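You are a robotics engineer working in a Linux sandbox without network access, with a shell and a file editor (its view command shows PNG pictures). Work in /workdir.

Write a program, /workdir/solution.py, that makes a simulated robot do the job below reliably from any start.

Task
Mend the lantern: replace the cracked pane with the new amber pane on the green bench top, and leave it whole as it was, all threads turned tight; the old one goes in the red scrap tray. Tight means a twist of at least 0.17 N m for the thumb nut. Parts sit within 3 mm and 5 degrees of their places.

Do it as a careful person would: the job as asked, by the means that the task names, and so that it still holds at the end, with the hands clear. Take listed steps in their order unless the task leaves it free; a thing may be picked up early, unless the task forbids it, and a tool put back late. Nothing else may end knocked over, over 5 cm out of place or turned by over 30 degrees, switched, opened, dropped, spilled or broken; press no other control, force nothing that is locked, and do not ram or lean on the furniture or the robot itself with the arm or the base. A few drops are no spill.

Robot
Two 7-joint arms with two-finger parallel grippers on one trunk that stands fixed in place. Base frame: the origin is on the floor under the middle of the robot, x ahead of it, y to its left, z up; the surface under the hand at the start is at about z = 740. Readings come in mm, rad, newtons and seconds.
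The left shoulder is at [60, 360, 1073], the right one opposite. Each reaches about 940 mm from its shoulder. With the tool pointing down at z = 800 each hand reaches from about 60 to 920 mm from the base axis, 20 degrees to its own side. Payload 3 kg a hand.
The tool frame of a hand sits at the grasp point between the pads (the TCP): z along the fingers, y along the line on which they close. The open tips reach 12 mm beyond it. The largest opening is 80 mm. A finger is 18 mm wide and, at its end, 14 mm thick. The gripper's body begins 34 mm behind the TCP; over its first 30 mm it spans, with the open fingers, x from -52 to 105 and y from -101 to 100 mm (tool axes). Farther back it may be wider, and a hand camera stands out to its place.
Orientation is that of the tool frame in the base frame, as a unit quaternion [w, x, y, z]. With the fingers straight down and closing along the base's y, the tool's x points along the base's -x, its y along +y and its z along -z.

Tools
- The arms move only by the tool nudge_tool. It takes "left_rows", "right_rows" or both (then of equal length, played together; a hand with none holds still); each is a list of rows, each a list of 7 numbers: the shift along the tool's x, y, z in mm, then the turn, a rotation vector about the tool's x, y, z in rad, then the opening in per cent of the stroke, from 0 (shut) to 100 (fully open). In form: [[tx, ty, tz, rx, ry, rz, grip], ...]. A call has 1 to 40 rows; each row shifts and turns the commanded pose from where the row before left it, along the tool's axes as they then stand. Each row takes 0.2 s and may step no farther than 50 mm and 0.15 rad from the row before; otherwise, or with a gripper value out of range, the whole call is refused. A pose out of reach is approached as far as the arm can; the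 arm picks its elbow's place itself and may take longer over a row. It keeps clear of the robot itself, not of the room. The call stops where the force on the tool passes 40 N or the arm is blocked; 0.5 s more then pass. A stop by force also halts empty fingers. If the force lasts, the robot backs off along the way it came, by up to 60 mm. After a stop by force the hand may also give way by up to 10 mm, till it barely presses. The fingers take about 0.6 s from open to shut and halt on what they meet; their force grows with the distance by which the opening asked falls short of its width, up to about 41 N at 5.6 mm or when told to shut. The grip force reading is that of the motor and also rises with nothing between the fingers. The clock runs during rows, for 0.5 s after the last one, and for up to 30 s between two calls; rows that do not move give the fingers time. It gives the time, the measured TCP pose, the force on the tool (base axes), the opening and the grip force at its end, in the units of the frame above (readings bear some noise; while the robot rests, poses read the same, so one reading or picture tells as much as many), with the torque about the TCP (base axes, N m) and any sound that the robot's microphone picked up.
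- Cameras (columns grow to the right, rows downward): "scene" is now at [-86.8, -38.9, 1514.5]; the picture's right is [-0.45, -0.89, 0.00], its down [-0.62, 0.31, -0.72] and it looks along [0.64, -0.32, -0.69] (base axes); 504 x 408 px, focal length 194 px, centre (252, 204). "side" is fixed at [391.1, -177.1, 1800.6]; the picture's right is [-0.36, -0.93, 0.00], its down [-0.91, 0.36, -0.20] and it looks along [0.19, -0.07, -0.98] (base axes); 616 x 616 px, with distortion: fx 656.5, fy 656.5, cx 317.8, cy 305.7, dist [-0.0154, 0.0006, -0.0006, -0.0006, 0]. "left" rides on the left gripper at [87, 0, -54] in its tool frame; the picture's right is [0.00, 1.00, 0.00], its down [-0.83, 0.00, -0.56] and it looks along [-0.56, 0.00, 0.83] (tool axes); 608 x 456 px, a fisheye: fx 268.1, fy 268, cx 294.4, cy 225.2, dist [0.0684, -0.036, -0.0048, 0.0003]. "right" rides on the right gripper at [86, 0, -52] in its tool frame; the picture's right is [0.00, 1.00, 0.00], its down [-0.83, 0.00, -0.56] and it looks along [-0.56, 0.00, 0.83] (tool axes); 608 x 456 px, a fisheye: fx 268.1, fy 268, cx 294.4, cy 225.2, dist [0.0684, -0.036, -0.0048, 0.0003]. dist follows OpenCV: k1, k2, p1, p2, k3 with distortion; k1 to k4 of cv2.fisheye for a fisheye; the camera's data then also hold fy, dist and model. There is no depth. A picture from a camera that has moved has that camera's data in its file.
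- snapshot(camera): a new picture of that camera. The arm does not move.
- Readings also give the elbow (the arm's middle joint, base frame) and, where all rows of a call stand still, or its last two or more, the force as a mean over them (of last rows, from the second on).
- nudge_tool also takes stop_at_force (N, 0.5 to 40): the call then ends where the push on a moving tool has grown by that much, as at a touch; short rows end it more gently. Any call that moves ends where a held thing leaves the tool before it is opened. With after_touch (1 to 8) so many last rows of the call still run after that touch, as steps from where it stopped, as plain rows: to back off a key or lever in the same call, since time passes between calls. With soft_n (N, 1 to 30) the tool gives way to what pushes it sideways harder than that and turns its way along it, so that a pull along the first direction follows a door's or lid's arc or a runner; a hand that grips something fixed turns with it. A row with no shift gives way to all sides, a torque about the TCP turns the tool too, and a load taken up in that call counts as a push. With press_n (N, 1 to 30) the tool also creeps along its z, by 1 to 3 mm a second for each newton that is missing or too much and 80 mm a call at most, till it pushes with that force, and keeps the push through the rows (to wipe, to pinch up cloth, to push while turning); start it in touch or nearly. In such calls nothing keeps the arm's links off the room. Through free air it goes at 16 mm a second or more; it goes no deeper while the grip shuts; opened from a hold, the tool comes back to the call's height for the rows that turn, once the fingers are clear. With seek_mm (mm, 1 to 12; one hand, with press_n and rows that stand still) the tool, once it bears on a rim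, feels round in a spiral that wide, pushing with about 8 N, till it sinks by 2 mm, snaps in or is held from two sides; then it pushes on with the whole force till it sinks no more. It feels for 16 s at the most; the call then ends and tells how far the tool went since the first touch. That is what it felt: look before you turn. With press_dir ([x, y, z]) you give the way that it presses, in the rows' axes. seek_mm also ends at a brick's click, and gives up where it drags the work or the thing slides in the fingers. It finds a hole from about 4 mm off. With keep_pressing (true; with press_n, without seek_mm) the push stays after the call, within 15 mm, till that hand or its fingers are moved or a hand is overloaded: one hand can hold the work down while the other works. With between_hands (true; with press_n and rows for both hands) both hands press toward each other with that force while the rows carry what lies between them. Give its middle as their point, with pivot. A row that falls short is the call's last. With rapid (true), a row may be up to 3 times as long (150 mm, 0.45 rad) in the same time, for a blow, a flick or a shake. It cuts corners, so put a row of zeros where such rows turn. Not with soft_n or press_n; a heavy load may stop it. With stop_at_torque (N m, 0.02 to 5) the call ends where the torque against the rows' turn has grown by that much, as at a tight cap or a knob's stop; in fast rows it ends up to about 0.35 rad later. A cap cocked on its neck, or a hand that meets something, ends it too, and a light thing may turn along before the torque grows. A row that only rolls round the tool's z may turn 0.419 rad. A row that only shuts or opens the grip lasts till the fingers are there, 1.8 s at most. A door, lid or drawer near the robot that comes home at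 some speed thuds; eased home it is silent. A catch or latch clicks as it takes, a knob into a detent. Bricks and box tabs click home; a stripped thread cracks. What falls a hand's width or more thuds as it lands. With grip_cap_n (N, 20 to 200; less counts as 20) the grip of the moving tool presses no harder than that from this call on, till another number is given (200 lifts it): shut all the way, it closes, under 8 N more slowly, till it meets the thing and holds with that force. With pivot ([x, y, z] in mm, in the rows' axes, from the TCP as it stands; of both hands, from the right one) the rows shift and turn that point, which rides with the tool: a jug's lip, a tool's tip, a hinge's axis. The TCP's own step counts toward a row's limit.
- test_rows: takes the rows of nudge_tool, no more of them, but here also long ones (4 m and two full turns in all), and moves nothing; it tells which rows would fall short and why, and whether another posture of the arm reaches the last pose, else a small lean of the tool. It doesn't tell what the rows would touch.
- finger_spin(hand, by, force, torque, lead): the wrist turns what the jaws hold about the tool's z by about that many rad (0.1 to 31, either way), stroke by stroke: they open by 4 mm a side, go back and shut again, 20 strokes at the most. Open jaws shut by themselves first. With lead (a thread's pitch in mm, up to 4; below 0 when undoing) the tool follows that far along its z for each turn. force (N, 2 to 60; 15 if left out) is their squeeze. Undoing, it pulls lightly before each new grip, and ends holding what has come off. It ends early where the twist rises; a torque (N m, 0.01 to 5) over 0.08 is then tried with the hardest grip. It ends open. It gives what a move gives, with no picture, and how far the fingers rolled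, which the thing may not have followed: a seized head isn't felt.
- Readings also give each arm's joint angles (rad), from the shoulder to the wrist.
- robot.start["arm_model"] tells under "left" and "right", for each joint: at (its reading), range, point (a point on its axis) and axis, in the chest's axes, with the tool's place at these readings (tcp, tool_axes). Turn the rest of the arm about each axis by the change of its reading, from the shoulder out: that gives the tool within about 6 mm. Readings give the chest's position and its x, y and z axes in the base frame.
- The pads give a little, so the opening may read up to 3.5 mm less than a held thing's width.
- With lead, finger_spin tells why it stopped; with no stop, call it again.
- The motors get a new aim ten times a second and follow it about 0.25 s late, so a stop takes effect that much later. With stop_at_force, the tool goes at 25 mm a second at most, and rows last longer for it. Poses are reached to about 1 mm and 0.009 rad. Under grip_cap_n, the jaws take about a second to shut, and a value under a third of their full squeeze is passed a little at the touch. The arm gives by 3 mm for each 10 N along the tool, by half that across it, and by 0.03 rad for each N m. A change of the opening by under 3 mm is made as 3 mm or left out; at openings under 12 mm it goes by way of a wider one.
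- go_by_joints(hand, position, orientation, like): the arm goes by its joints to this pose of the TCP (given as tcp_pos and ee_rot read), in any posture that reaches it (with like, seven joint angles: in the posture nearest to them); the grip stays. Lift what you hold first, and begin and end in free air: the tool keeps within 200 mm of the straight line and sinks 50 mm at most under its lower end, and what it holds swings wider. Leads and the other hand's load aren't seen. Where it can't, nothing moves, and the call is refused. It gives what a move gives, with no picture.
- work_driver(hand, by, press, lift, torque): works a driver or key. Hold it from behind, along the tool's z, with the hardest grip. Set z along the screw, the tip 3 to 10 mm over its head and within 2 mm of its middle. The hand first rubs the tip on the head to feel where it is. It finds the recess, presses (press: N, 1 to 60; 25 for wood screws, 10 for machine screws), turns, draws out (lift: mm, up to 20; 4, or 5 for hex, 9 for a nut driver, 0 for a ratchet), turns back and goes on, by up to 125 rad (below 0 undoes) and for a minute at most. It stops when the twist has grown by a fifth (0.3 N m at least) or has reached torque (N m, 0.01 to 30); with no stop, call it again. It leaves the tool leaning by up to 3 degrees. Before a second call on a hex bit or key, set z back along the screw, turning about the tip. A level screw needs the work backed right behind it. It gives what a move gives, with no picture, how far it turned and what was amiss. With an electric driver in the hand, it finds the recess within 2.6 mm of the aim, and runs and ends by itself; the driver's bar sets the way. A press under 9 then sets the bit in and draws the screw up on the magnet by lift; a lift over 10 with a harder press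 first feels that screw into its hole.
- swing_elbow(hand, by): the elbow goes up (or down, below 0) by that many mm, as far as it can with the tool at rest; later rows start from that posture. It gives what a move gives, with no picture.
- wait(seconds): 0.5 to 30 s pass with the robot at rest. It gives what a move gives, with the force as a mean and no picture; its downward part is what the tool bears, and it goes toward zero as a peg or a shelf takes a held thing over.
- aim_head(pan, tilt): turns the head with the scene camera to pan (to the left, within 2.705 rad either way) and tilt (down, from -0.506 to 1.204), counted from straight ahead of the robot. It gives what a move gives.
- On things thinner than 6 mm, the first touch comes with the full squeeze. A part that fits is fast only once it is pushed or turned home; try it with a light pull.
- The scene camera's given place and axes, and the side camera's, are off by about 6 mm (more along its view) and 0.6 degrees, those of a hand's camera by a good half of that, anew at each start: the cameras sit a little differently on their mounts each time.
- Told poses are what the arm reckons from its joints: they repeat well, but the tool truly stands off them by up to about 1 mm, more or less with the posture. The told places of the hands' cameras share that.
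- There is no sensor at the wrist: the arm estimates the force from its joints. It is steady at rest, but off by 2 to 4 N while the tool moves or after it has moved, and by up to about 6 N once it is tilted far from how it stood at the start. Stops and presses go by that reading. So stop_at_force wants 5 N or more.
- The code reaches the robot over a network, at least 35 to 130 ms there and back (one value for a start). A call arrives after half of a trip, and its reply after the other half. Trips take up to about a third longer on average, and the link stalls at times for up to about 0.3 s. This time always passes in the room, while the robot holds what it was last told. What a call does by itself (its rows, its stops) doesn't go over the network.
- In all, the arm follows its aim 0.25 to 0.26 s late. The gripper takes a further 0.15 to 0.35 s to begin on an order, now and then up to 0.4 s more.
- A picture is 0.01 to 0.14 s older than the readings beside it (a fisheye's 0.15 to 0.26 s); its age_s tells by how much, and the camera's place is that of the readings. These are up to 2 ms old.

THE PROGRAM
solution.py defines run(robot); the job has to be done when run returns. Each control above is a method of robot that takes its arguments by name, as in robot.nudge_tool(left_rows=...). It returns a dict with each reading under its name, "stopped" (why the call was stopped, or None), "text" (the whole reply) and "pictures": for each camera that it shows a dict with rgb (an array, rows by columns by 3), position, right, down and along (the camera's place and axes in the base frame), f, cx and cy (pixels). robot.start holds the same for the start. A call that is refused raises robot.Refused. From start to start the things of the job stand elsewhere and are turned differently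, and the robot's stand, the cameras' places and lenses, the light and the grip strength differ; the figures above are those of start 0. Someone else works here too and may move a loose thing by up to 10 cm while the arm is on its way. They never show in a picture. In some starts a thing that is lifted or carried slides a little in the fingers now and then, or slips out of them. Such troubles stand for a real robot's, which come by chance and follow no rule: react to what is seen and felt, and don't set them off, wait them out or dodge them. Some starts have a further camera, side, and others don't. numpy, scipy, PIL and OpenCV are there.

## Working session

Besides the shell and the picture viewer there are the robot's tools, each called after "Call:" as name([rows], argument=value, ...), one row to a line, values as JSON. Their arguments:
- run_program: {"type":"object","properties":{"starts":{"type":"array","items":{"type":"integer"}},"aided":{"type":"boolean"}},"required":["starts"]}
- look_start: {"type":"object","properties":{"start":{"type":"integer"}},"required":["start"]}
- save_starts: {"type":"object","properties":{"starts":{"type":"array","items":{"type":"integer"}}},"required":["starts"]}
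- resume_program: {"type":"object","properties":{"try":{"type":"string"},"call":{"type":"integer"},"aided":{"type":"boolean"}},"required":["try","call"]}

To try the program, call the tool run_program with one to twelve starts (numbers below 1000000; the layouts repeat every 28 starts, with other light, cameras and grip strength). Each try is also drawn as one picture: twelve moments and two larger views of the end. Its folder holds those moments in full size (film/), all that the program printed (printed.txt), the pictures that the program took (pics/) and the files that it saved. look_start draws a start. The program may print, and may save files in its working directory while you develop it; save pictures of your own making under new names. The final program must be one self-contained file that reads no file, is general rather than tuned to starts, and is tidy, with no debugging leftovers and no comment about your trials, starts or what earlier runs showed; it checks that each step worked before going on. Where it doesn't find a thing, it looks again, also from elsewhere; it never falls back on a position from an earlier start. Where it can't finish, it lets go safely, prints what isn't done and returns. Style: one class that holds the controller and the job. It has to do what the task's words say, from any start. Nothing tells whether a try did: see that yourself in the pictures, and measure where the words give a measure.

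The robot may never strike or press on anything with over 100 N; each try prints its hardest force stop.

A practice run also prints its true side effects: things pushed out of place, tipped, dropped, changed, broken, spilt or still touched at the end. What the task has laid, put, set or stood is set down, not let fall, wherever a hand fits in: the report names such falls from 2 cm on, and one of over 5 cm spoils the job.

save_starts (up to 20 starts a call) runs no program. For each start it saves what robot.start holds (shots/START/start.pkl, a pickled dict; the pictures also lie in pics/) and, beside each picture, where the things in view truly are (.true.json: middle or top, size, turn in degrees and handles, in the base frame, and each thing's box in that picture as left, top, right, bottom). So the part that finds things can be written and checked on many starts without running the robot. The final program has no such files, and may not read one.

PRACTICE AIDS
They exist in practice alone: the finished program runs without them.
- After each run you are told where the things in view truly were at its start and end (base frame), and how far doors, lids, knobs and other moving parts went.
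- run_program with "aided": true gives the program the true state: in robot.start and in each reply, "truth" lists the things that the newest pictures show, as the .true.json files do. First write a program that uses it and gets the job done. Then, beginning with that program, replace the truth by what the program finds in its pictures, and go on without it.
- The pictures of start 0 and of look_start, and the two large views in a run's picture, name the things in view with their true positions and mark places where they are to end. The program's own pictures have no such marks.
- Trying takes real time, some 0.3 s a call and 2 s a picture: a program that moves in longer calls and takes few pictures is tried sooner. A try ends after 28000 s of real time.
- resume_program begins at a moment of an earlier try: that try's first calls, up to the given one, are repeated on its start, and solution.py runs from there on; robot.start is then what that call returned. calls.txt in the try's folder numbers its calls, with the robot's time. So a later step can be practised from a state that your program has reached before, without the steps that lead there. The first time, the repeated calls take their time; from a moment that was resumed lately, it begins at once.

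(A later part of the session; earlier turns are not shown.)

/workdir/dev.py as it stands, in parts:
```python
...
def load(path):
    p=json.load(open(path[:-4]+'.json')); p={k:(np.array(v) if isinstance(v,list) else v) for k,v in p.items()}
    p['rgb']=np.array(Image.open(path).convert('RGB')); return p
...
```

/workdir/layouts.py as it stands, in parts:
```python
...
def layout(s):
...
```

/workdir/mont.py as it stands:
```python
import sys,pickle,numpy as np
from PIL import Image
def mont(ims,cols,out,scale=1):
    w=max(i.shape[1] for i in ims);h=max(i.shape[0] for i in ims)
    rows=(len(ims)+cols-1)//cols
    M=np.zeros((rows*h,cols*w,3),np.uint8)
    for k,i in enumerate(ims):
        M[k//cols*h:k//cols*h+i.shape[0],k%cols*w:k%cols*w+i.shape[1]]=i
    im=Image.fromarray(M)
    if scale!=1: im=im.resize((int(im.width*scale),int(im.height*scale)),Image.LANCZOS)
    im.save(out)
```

View /workdir/my/a.png

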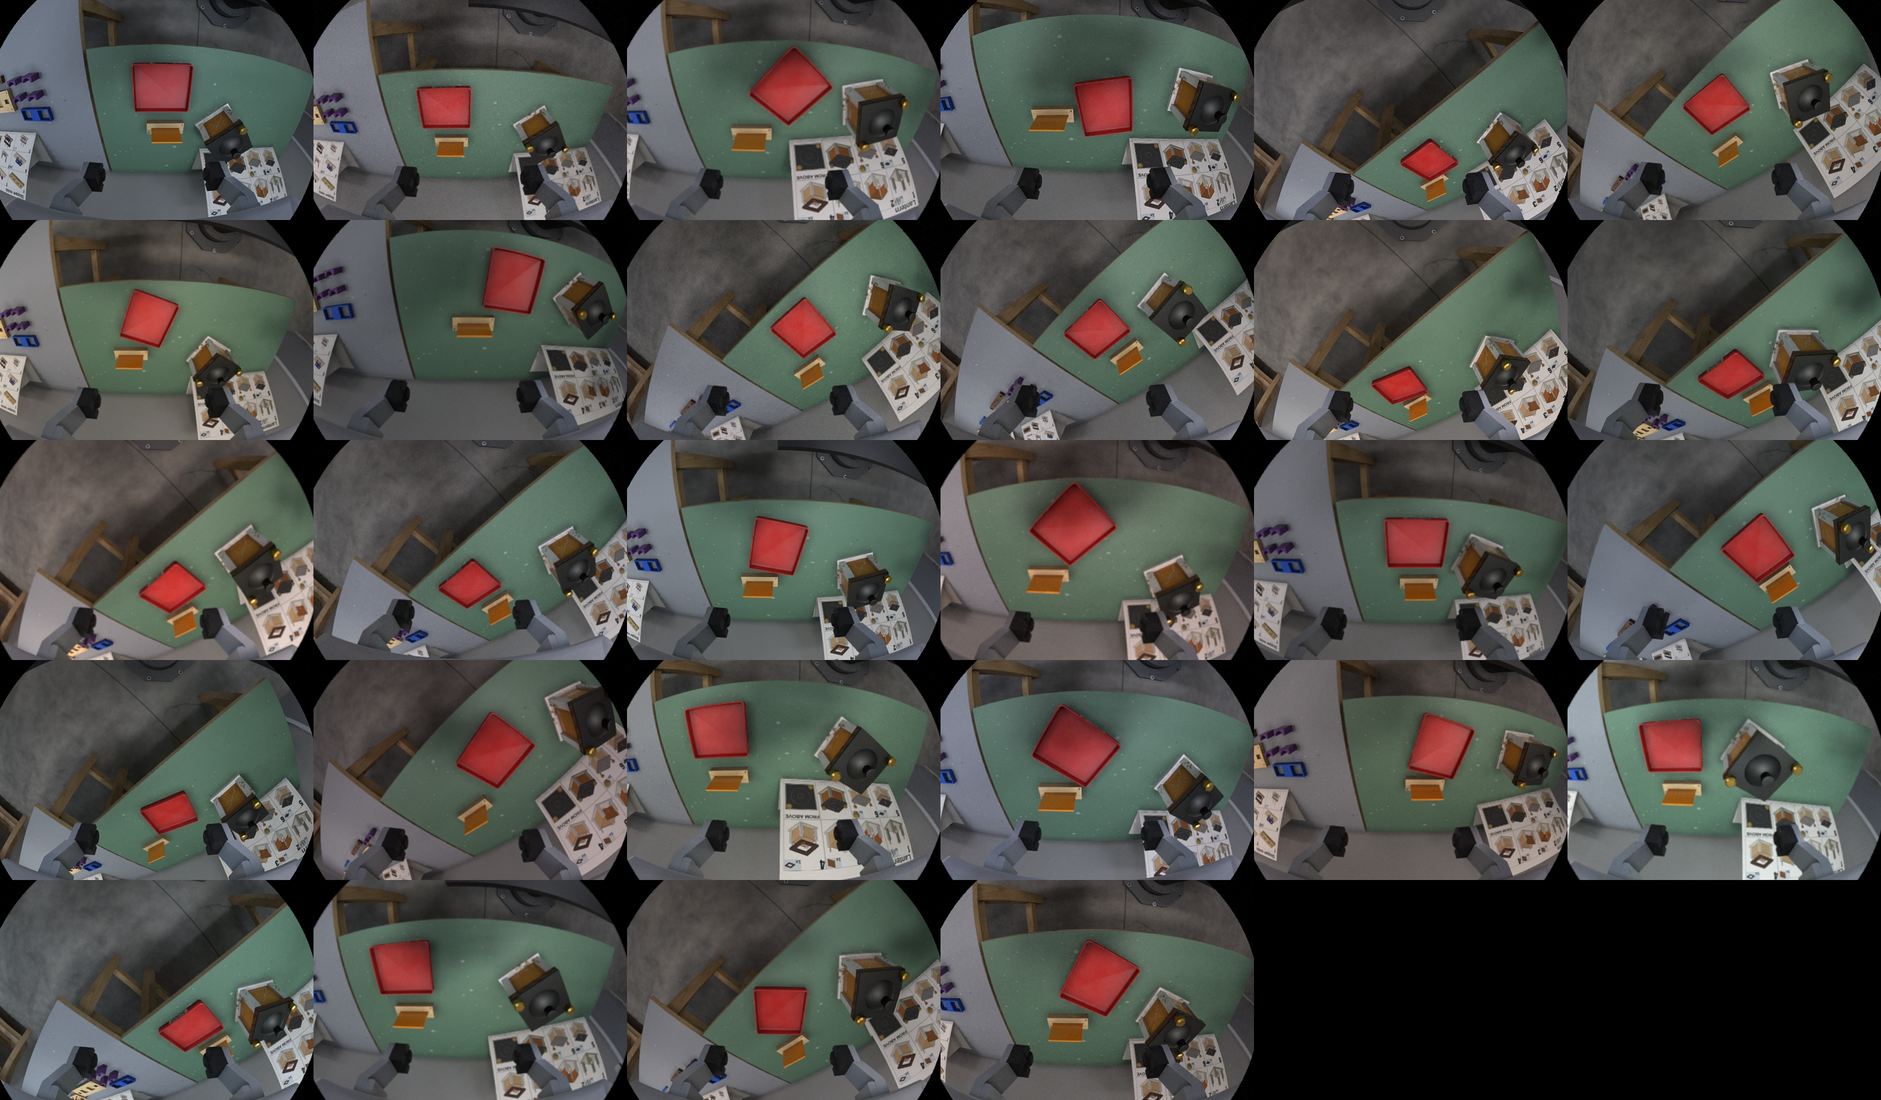

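View /workdir/my/b.png

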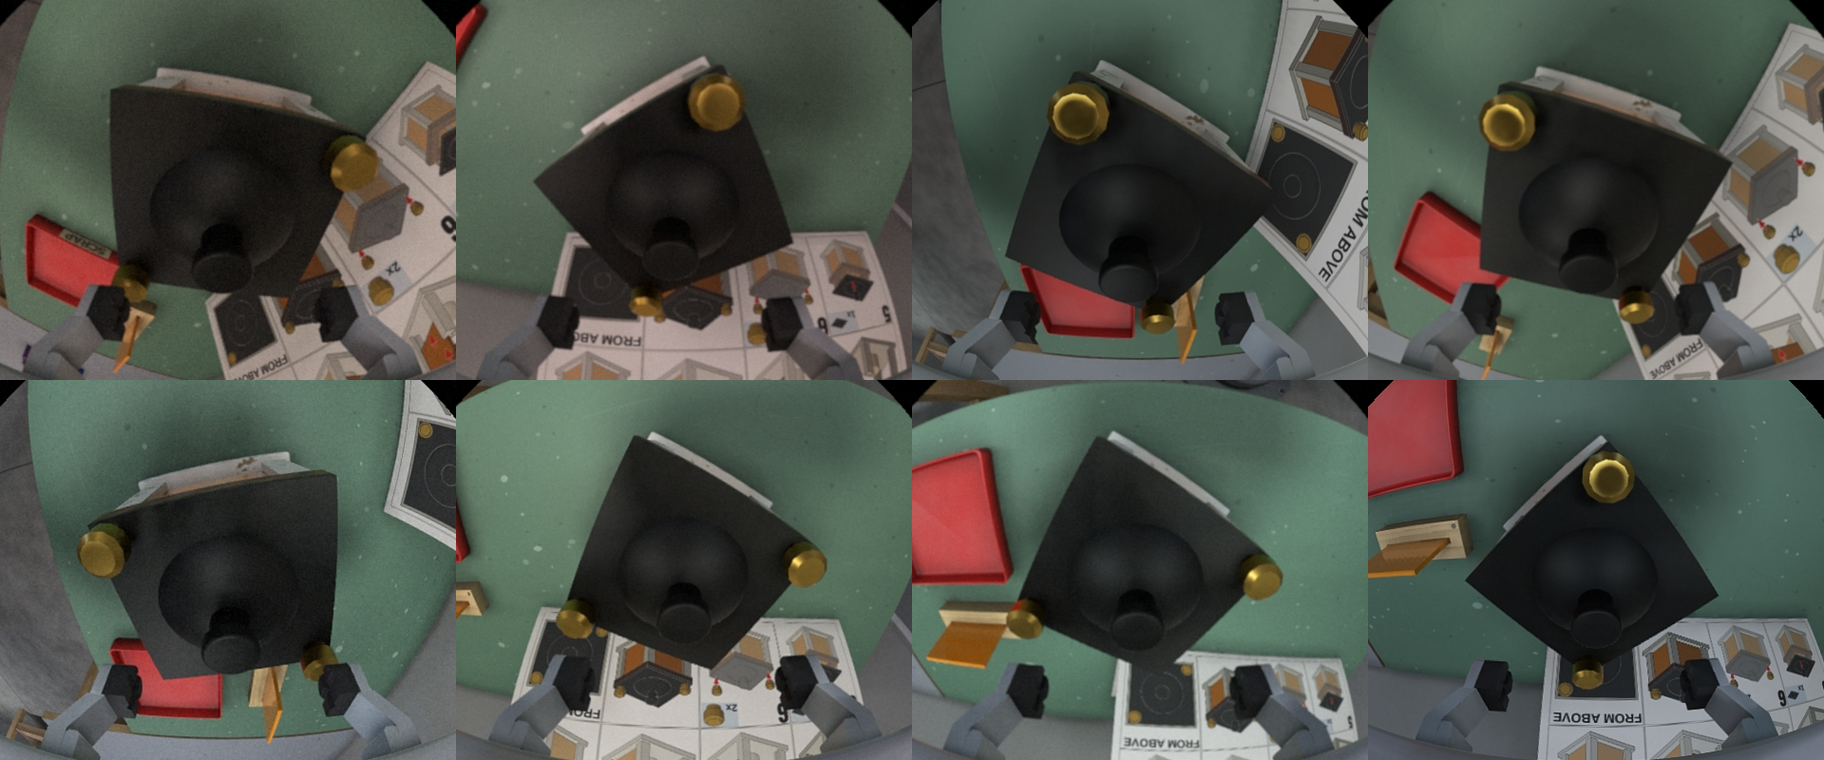

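```bash
cd /workdir; cat > t3.py <<'E'
from dev import *
d=np.load('my/d0.npy')
ims=[]
def crop(f,x0,y0,w,h,s):
    im=np.array(Image.open(f).convert('RGB'))[y0:y0+h,x0:x0+w]
    return cv2.resize(im,None,fx=s,fy=s,interpolation=cv2.INTER_CUBIC)
P='runs/006_start0/pics/';Q='runs/007_start0/pics/'
ims=[crop(P+'045_right.png',250,205,100,100,4.5),crop(P+'041_right.png',250,265,100,100,4.5),crop(P+'084_right.png',115,245,100,100,4.5),crop(P+'037_right.png',250,190,100,100,4.5),
crop(Q+'121_right.png',255,195,100,100,4.5),crop(Q+'123_right.png',255,180,100,100,4.5),crop(P+'097_right.png',265,65,100,100,4.5),crop('runs/003_start0/pics/010_right.png',320,250,100,100,4.5)]
mont([np.clip(i*1.5,0,255).astype(np.uint8) for i in ims],4,'my/a.png')
E
python3 t3.py
```

```text
(no output)
```

View /workdir/my/a.png

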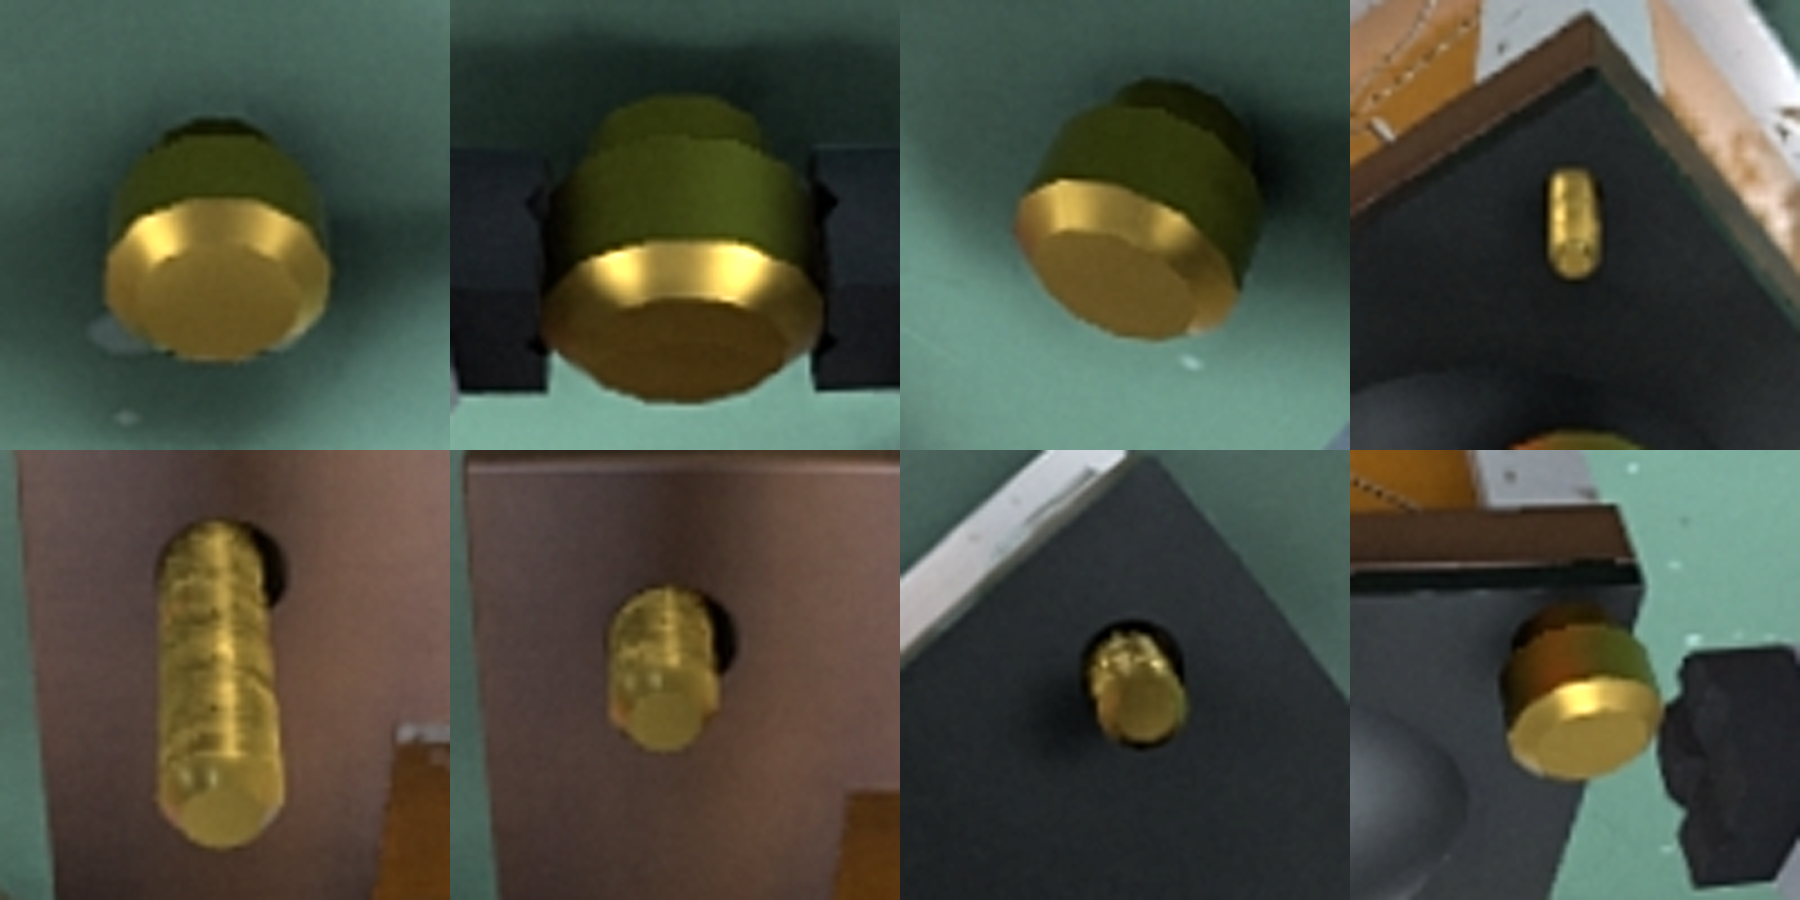

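```bash
cd /workdir; ls; cat xlib.py; cat dev.py; cat layouts.py; cat mont.py
```

```text
__pycache__
dev.py
layouts.py
mont.py
my
pics
runs
shots
show.py
solution.py
start0
summ.py
t1.py
t2.py
t3.py
xlib.py
import numpy as np, os, json, pickle
from scipy.spatial.transform import Rotation as Rot
np.set_printoptions(suppress=True,precision=3,linewidth=200)
def quat(q): return Rot.from_quat([q[1],q[2],q[3],q[0]]).as_matrix()
def down(yaw,pitch=0):
    R=np.array([[-1.,0,0],[0,1,0],[0,0,-1]])
    return Rot.from_euler('z',yaw).as_matrix()@R@Rot.from_euler('y',pitch).as_matrix()
def rz(a): return Rot.from_euler('z',a).as_matrix()
class X:
    def __init__(s,r,h='right'):
        s.r=r; s.o=r.start; s.h=h; s.cmd={k:s.pose(k) for k in('left','right')}; s.g={k:min(100,s.o[k+'_gripper_width']/.8) for k in('left','right')}
    def pose(s,h=None):
        h=h or s.h
        return np.array(s.o[h+'_tcp_pos']),quat(s.o[h+'_ee_rot'])
    def sync(s,h=None):
        h=h or s.h; s.cmd[h]=s.pose(h)
    def rep(s,tag,h=None):
        h=h or s.h;o=s.o
        p1,R1=s.pose(h);p,R=s.cmd[h]
        print(f"[{o['time_s']}] {tag} p",p1.round(1),'err',(p1-p).round(1),Rot.from_matrix(R1@R.T).as_rotvec().round(3),'F',o[h+'_contact_force'],'M',o[h+'_moment'],'w',o[h+'_gripper_width'],'gf',o[h+'_grasp_force'],'|',o['stopped'])
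        known=('left','right','time_s','chest','head')
        for l in o['text'].split('\n'):
            if not l.startswith(known): print('     >>',l)
    def go(s,p=None,R=None,g=None,step=40,h=None,tag='go',hold=0,**k):
        h=h or s.h
        p0,R0=s.cmd[h]; p=p0 if p is None else np.array(p,float); R=R0 if R is None else R
        if g is not None: s.g[h]=g
        rv=Rot.from_matrix(R0.T@R).as_rotvec()
        n=max(1,int(np.ceil(max(np.linalg.norm(p-p0)/step,np.linalg.norm(rv)/.14))))
        rows=[];Rc=R0
        for i in range(n):
            rows.append(list(Rc.T@(p-p0)/n)+list(rv/n)+[s.g[h]]); Rc=Rc@Rot.from_rotvec(rv/n).as_matrix()
        rows+=[[0]*6+[s.g[h]]]*hold
        s.o=s.r.nudge_tool(**{h+'_rows':[[float(v) for v in r] for r in rows]},**k)
        s.cmd[h]=(p,R)
        s.rep(tag,h)
        if s.o['stopped']: s.sync(h)
        return s.o
    def by(s,d,**k): return s.go(s.cmd[k.get('h') or s.h][0]+np.array(d,float),**k)
    def spin(s,**k):
        s.o=s.r.finger_spin(hand=s.h,**k); s.rep('spin'+str(k)); s.sync(); s.g[s.h]=min(100,s.o[s.h+'_gripper_width']/.8)
    def snap(s,cam=None,show=()):
        o=s.r.snapshot(camera=cam or s.h)
        for t in o.get('truth',[]):
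            if any(k in t['name'] for k in show): print('     T',t['name'],t.get('centre'),t.get('yaw'),t.get('tilt'),t.get('foot_top_z'))
        return o
def roll(a,dz,g):
    m=int(np.ceil(abs(a)/0.418)); return [[0,0,dz/m,0,0,a/m,g]]*m
def call(x,r,tag,**k):
    x.o=x.r.nudge_tool(**{x.h+'_rows':[[float(v) for v in q] for q in r]},**k); x.sync(); x.rep(tag); x.g[x.h]=r[-1][6]
def q7(x): return x.o[x.h+'_joint angles'][6]
def tr(x,name,near=None):
    T=[t for t in x.snap()['truth'] if t['name']==name and 'centre' in t]
    if near is not None: T.sort(key=lambda t:np.linalg.norm(np.array(t['centre'])[:2]-near[:2]))
    print('   T',T[0]); return T[0]
import numpy as np, json, cv2, glob, pickle
from PIL import Image
from scipy.spatial.transform import Rotation as Rot
from mont import mont
np.set_printoptions(suppress=True,precision=3,linewidth=200)
def load(path):
    p=json.load(open(path[:-4]+'.json')); p={k:(np.array(v) if isinstance(v,list) else v) for k,v in p.items()}
    p['rgb']=np.array(Image.open(path).convert('RGB')); return p
def proj(p,P,d=np.zeros(6)):
    A=np.stack([p['right'],p['down'],p['along']],1)
    X=(P-p['position'])@A
    X=(X-d[:3])@Rot.from_rotvec(d[3:]).as_matrix()
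    if p.get('model')=='fisheye':
        r=np.hypot(X[...,0],X[...,1])+1e-9; t=np.arctan2(r,X[...,2]);k=p['dist'];t2=t*t
        s=t*(1+t2*(k[0]+t2*(k[1]+t2*(k[2]+t2*k[3]))))/r
    else: s=1/X[...,2]
    return np.stack([p['f']*s*X[...,0]+p['cx'],p.get('fy',p['f'])*s*X[...,1]+p['cy']],-1)
def rect(p,o,u,v,ur,vr,res,d=np.zeros(6),grid=10):
    U,V=np.meshgrid(np.arange(ur[0],ur[1],res),np.arange(vr[1],vr[0],-res))
    uv=proj(p,np.array(o)+U[...,None]*u+V[...,None]*v,d).astype(np.float32)
    im=cv2.remap(p['rgb'],uv[...,0],uv[...,1],cv2.INTER_CUBIC)
    if grid:
        for a in range(int(np.ceil(ur[0]/grid))*grid,int(ur[1]),grid):
            x=int(round((a-ur[0])/res)); im[::4,min(x,im.shape[1]-1)]=(0,255,255); cv2.putText(im,str(a),(x+2,12),0,.4,(255,255,0))
        for a in range(int(np.ceil(vr[0]/grid))*grid,int(vr[1]),grid):
            y=min(im.shape[0]-1,int(round((vr[1]-a)/res))); im[y,::4]=(0,255,255); cv2.putText(im,str(a),(2,y-2),0,.4,(255,255,0))
    return im
import json,glob,pickle,numpy as np
def layout(s):
    L={'nuts':set()}
    for f in glob.glob(f'/workdir/shots/{s}/pics/*.true.json'):
        for t in json.load(open(f))['things']:
            n=t['name']
            if 'centre' not in t: continue
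            if n=='thumb nut': L['nuts'].add(tuple(t['centre']))
            elif n=='amber pane':
                if t['centre'][2]<793: L['new']=t
            else: L[n]=t
    return L
if __name__=='__main__':
  for s in range(28):
    L=layout(s)
    sh={'L':np.array([60,360]),'R':np.array([60,-360])}
    out=f'{s:2d} '
    if 'leaflet' in L:
        lf=L['leaflet'];a=np.radians(lf['yaw']);u=np.array([np.cos(a),np.sin(a)]);n=np.array([-u[1],u[0]])
        out+=' '.join(f"nut(u{(np.array(p[:2])-lf['centre'][:2])@u:5.0f} n{(np.array(p[:2])-lf['centre'][:2])@n:5.0f})" for p in sorted(L['nuts']))
    for k,v in sh.items():
        out+=f" |{k} nuts "+' '.join(f"{np.linalg.norm(np.array(p[:2])-v):.0f}" for p in L['nuts'])+f" new {np.linalg.norm(L['new']['centre'][:2]-v):.0f}"
        if 'red scrap tray' in L: out+=f" tray {np.linalg.norm(L['red scrap tray']['centre'][:2]-v):.0f}"
    print(out)
import sys,pickle,numpy as np
from PIL import Image
def mont(ims,cols,out,scale=1):
    w=max(i.shape[1] for i in ims);h=max(i.shape[0] for i in ims)
    rows=(len(ims)+cols-1)//cols
    M=np.zeros((rows*h,cols*w,3),np.uint8)
    for k,i in enumerate(ims):
        M[k//cols*h:k//cols*h+i.shape[0],k%cols*w:k%cols*w+i.shape[1]]=i
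    im=Image.fromarray(M)
    if scale!=1: im=im.resize((int(im.width*scale),int(im.height*scale)),Image.LANCZOS)
    im.save(out)
```

```bash
cd /workdir; cat solution.py; ls runs; ls shots/0 shots/0/pics; cat shots/0/pics/000_scene.true.json | head -c 6000
```

```text
import sys; sys.path.insert(0,'/workdir')
from xlib import *
def run(robot):
    T=robot.start['truth']
    L=[t for t in T if t['name']=='white lantern'][0]
    c=np.array(L['centre'])*[1,1,0]
    h='left' if c[1]>0 else 'right'; o='right' if h=='left' else 'left'
    y0=np.pi/4 if h=='left' else 0
    x=X(robot,h)
    log=[]
    def snap(tag):
        s=robot.snapshot(camera=h); log.append(dict(tag=tag,pic=s['pictures'][h],o={k:v for k,v in x.o.items() if k!='pictures'},truth=s['truth']))
        for t in s['truth']:
            if t['name'] in('white lantern','red scrap tray','leaflet') and 'centre' in t: print('    ',t['name'],t['centre'],t['yaw'])
    x.go([300,350 if o=='left' else -400,1150],down(0),h=o)
    f=np.array([np.cos(y0),np.sin(y0),0]);l=np.array([-f[1],f[0],0])
    x.go(c-f*30+[0,0,1120],down(y0),hold=4);snap('high')
    x.go(c+[0,0,990],down(y0),hold=4);snap('a')
    x.go(c+[0,0,950],down(y0+np.pi/2),hold=4);snap('b')
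    x.go(c+[0,0,970],down(y0+np.pi*.95),hold=4);snap('c')
    x.go(c+[0,0,950],down(y0+np.pi/2))
    x.go(c+[0,0,940],down(y0),hold=0);snap('d0')
    x.go(hold=1);snap('d1')
    x.go(c+[0,0,950],down(y0-np.pi/2),hold=4);snap('e')
    x.go(c-f*60+[0,0,960],down(y0,0.35),hold=4);snap('f')
    x.go(c-f*20+[0,0,970],down(y0,-0.3),hold=4);snap('g')
    x.go(c-f*130+[0,0,900],down(y0),hold=4);snap('h')
    x.go(c-f*130+[0,0,1000],down(y0))
    x.go(c-f*100-l*200+[0,0,1000],down(y0),hold=4);snap('i')
    pickle.dump(log,open('log.pkl','wb'))
003_start0
004_start0
005_start0
006_start0
007_start0
008_start0
009_start0
009_start15
009_start18
009_start20
009_start23
009_start24
009_start4
009_start9
shots/0:
pics
start.pkl

shots/0/pics:
000_left.json
000_left.png
000_left.true.json
000_right.json
000_right.png
000_right.true.json
000_scene.json
000_scene.png
000_scene.true.json
000_side.json
000_side.png
000_side.true.json
{"time_s": 0.0, "things": [{"name": "white lantern", "centre": [621.0, -303.0, 807.0], "size": [136.0, 136.0, 134.0], "yaw": -50.0, "tilt": 0, "foot_top_z": [740.0, 874.0], "box": [220, 194, 253, 222]}, {"name": "amber pane", "centre": [588.0, -264.0, 795.0], "size": [93.0, 5.0, 87.0], "yaw": 40.0, "tilt": 0, "foot_top_z": [752.0, 839.0], "box": [224, 202, 239, 217]}, {"name": "amber pane", "centre": [620.0, -505.0, 791.0], "size": [93.0, 5.0, 87.0], "yaw": -90.0, "tilt": 0, "foot_top_z": [748.0, 835.0], "box": [262, 184, 277, 199]}, {"name": "lantern frame", "centre": [621.0, -303.0, 847.0], "size": [128.0, 128.0, 14.0], "yaw": -50.0, "tilt": 0, "foot_top_z": [840.0, 854.0], "box": [219, 192, 252, 208]}, {"name": "lantern roof", "centre": [621.0, -303.0, 878.0], "size": [128.0, 128.0, 48.0], "yaw": -50.0, "tilt": 0, "foot_top_z": [854.0, 902.0], "box": [219,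 184, 252, 206]}, {"name": "thumb nut", "centre": [548.0, -297.0, 871.0], "size": [25.0, 25.0, 22.0], "yaw": -50.0, "tilt": 0, "foot_top_z": [860.0, 882.0]}, {"name": "thumb nut", "centre": [695.0, -309.0, 871.0], "size": [25.0, 25.0, 22.0], "yaw": -50.0, "tilt": 0, "foot_top_z": [860.0, 882.0]}, {"name": "cracked pane", "centre": [582.0, -337.0, 795.0], "size": [93.0, 5.0, 87.0], "yaw": -50.0, "tilt": 0, "foot_top_z": [752.0, 839.0], "box": [244, 198, 249, 214]}, {"name": "red scrap tray", "top": [480.0, -520.0, 744.0], "size": [160.0, 140.0], "yaw": -90.0}, {"name": "red scrap tray", "centre": [480.0, -520.0, 752.0], "size": [170.0, 150.0, 25.0], "yaw": -90.0, "tilt": 0, "foot_top_z": [740.0, 765.0], "box": [264, 198, 306, 228]}]}
```

View /workdir/start0/pics/000_scene.png

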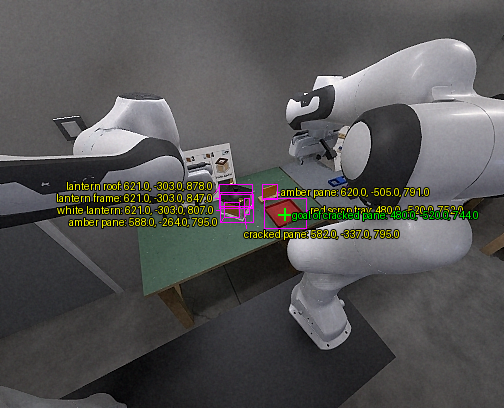

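```bash
cd /workdir; python3 - <<'E'
import pickle,numpy as np
from mont import mont
L=pickle.load(open('runs/009_start0/log.pkl','rb'))
mont([l['pic']['rgb'] for l in L if l['tag']!='d0'],3,'my/m.png',1)
print([l['tag'] for l in L])
from layouts import layout
for s in range(28):
    T=layout(s); st=pickle.load(open(f'shots/{s}/start.pkl','rb'))
    f=lambda k:(tuple(int(v) for v in T[k]['centre'][:2]),int(T[k]['yaw'])) if k in T else None
    print(s,'lan',f('white lantern'),'new',f('new'),'tray',f('red scrap tray'),'leaf',f('leaflet'),list(st['pictures']), np.round(st['left_tcp_pos']),np.round(st['right_tcp_pos']))
E
```

```text
['high', 'a', 'b', 'c', 'd0', 'd1', 'e', 'f', 'g', 'h', 'i']
0 lan ((621, -303), -50) new ((620, -505), -90) tray ((480, -520), -90) leaf None ['scene', 'right', 'left', 'side'] [ 334.  -31. 1127.] [ 418. -550. 1104.]
1 lan ((561, -233), -142) new ((620, -555), -90) tray ((480, -570), -90) leaf ((772, -77), -89) ['scene', 'right', 'left', 'side'] [ 605.  -15. 1097.] [ 339. -503. 1125.]
2 lan ((512, -215), -75) new ((620, -555), -90) tray ((477, -440), 138) leaf ((712, -220), -85) ['scene', 'right', 'left', 'side'] [ 476.  -92. 1141.] [ 428. -477. 1065.]
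3 lan ((443, -189), -93) new ((520, -605), -90) tray ((502, -452), 9) leaf ((696, -161), -93) ['scene', 'right', 'left', 'side'] [ 408.  -44. 1074.] [ 394. -488. 1069.]
4 lan ((613, 298), -113) new ((866, 81), -45) tray None leaf None ['scene', 'right', 'left', 'side'] [ 351.  386. 1086.] [ 408.  -41. 1070.]
5 lan ((610, 149), -65) new ((866, -60), -45) tray ((694, -102), 130) leaf ((682, 389), -41) ['scene', 'right', 'left', 'side'] [ 533.  328. 1104.] [ 555.  -96. 1127.]
6 lan ((635, -247), -119) new ((620, -555), -90) tray ((483, -490), -20) leaf ((825, -91), -90) ['scene', 'right', 'left', 'side'] [ 484.  -34. 1112.] [ 364. -479. 1139.]
7 lan ((422, -163), -131) new ((520, -505), -90) tray ((392, -396), 174) leaf ((686, -42), -93) ['scene', 'right', 'left', 'side'] [ 592.  -15. 1076.] [ 406. -532. 1105.]
8 lan ((569, 240), -90) new ((866, 11), -45) tray ((699, -25), -135) leaf ((711, 419), -38) ['scene', 'right', 'left', 'side'] [ 504.  409. 1033.] [ 556. -109. 1117.]
9 lan ((669, 48), -33) new ((866, -60), -45) tray ((778, -170), -45) leaf ((670, 388), -48) ['scene', 'right', 'left', 'side'] [ 584.  294. 1116.] [ 624. -188. 1127.]
10 lan ((616, 270), -9) new ((866, 11), -45) tray None leaf ((700, 452), -44) ['scene', 'right', 'left', 'side'] [ 426.  295. 1050.] [ 408.  -41. 1069.]
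11 lan ((668, 91), -89) new ((866, 11), -45) tray ((778, -99), -45) leaf ((697, 407), -52) ['scene', 'right', 'left', 'side'] [ 514.  230. 1086.] [ 502. -143. 1035.]
12 lan ((594, 235), -45) new ((866, 81), -45) tray ((733, 30), -41) leaf ((679, 485), -59) ['scene', 'right', 'left', 'side'] [ 447.  358. 1044.] [ 483.  -44. 1042.]
13 lan ((635, 135), -54) new ((866, -60), -45) tray ((778, -170), -45) leaf ((666, 402), -40) ['scene', 'right', 'left', 'side'] [ 497.  277. 1119.] [ 515. -188. 1069.]
14 lan ((539, -212), -75) new ((570, -555), -90) tray ((445, -496), 168) leaf ((734, -123), -89) ['scene', 'right', 'left', 'side'] [ 485.   -5. 1057.] [ 328. -490. 1090.]
15 lan ((593, -220), -61) new ((570, -605), -90) tray ((423, -524), -47) leaf ((769, -150), -90) ['scene', 'right', 'left', 'side'] [ 477.  -88. 1139.] [ 385. -480. 1052.]
16 lan ((528, -316), -106) new ((620, -505), -90) tray ((480, -520), -90) leaf ((794, -144), -91) ['scene', 'right', 'left', 'side'] [ 550.  -30. 1113.] [ 377. -555. 1076.]
17 lan ((658, 233), 29) new ((866, 81), -45) tray ((768, 6), -135) leaf ((643, 506), -43) ['scene', 'right', 'left', 'side'] [ 435.  388. 1090.] [ 653. -114. 1062.]
18 lan ((634, 257), -36) new ((902, -25), -45) tray None leaf ((748, 407), -42) ['scene', 'right', 'left', 'side'] [ 502.  436. 1130.] [ 408.  -48. 1073.]
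19 lan ((517, 338), -55) new ((866, 81), -45) tray ((660, 128), 149) leaf ((707, 478), -37) ['scene', 'right', 'left', 'side'] [ 430.  513. 1127.] [ 593.   45. 1071.]
20 lan ((480, -256), -119) new ((570, -605), -90) tray ((430, -620), -90) leaf ((667, -238), -93) ['scene', 'right', 'left', 'side'] [ 549.  -33. 1126.] [ 426. -450. 1083.]
21 lan ((588, -133), -29) new ((620, -505), -90) tray ((491, -456), -126) leaf ((795, -50), -95) ['scene', 'right', 'left', 'side'] [4.850e+02 1.000e+00 1.117e+03] [ 450. -417. 1033.]
22 lan ((440, -191), -88) new ((570, -505), -90) tray ((448, -467), -14) leaf ((703, -61), -79) ['scene', 'right', 'left', 'side'] [ 539.  -14. 1101.] [ 388. -573. 1098.]
23 lan ((447, -340), -122) new ((570, -555), -90) tray ((430, -570), -90) leaf ((713, -162), -99) ['scene', 'right', 'left', 'side'] [ 405.  -66. 1118.] [ 378. -436. 1082.]
24 lan ((707, 69), -74) new ((902, -25), -45) tray ((813, -134), -45) leaf ((741, 317), -51) ['scene', 'right', 'left', 'side'] [ 454.  271. 1130.] [ 563. -270. 1042.]
25 lan ((425, -257), -140) new ((520, -605), -90) tray ((380, -620), -90) leaf ((673, -138), -79) ['scene', 'right', 'left', 'side'] [ 484.  -26. 1047.] [ 333. -450. 1066.]
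26 lan ((591, 123), -80) new ((866, -60), -45) tray ((718, -108), 179) leaf ((667, 392), -49) ['scene', 'right', 'left', 'side'] [ 499.  233. 1077.] [ 530. -116. 1059.]
27 lan ((586, -203), -22) new ((620, -505), -90) tray ((484, -415), 152) leaf ((784, -89), -92) ['scene', 'right', 'left', 'side'] [ 574.   33. 1090.] [ 400. -435. 1049.]
```

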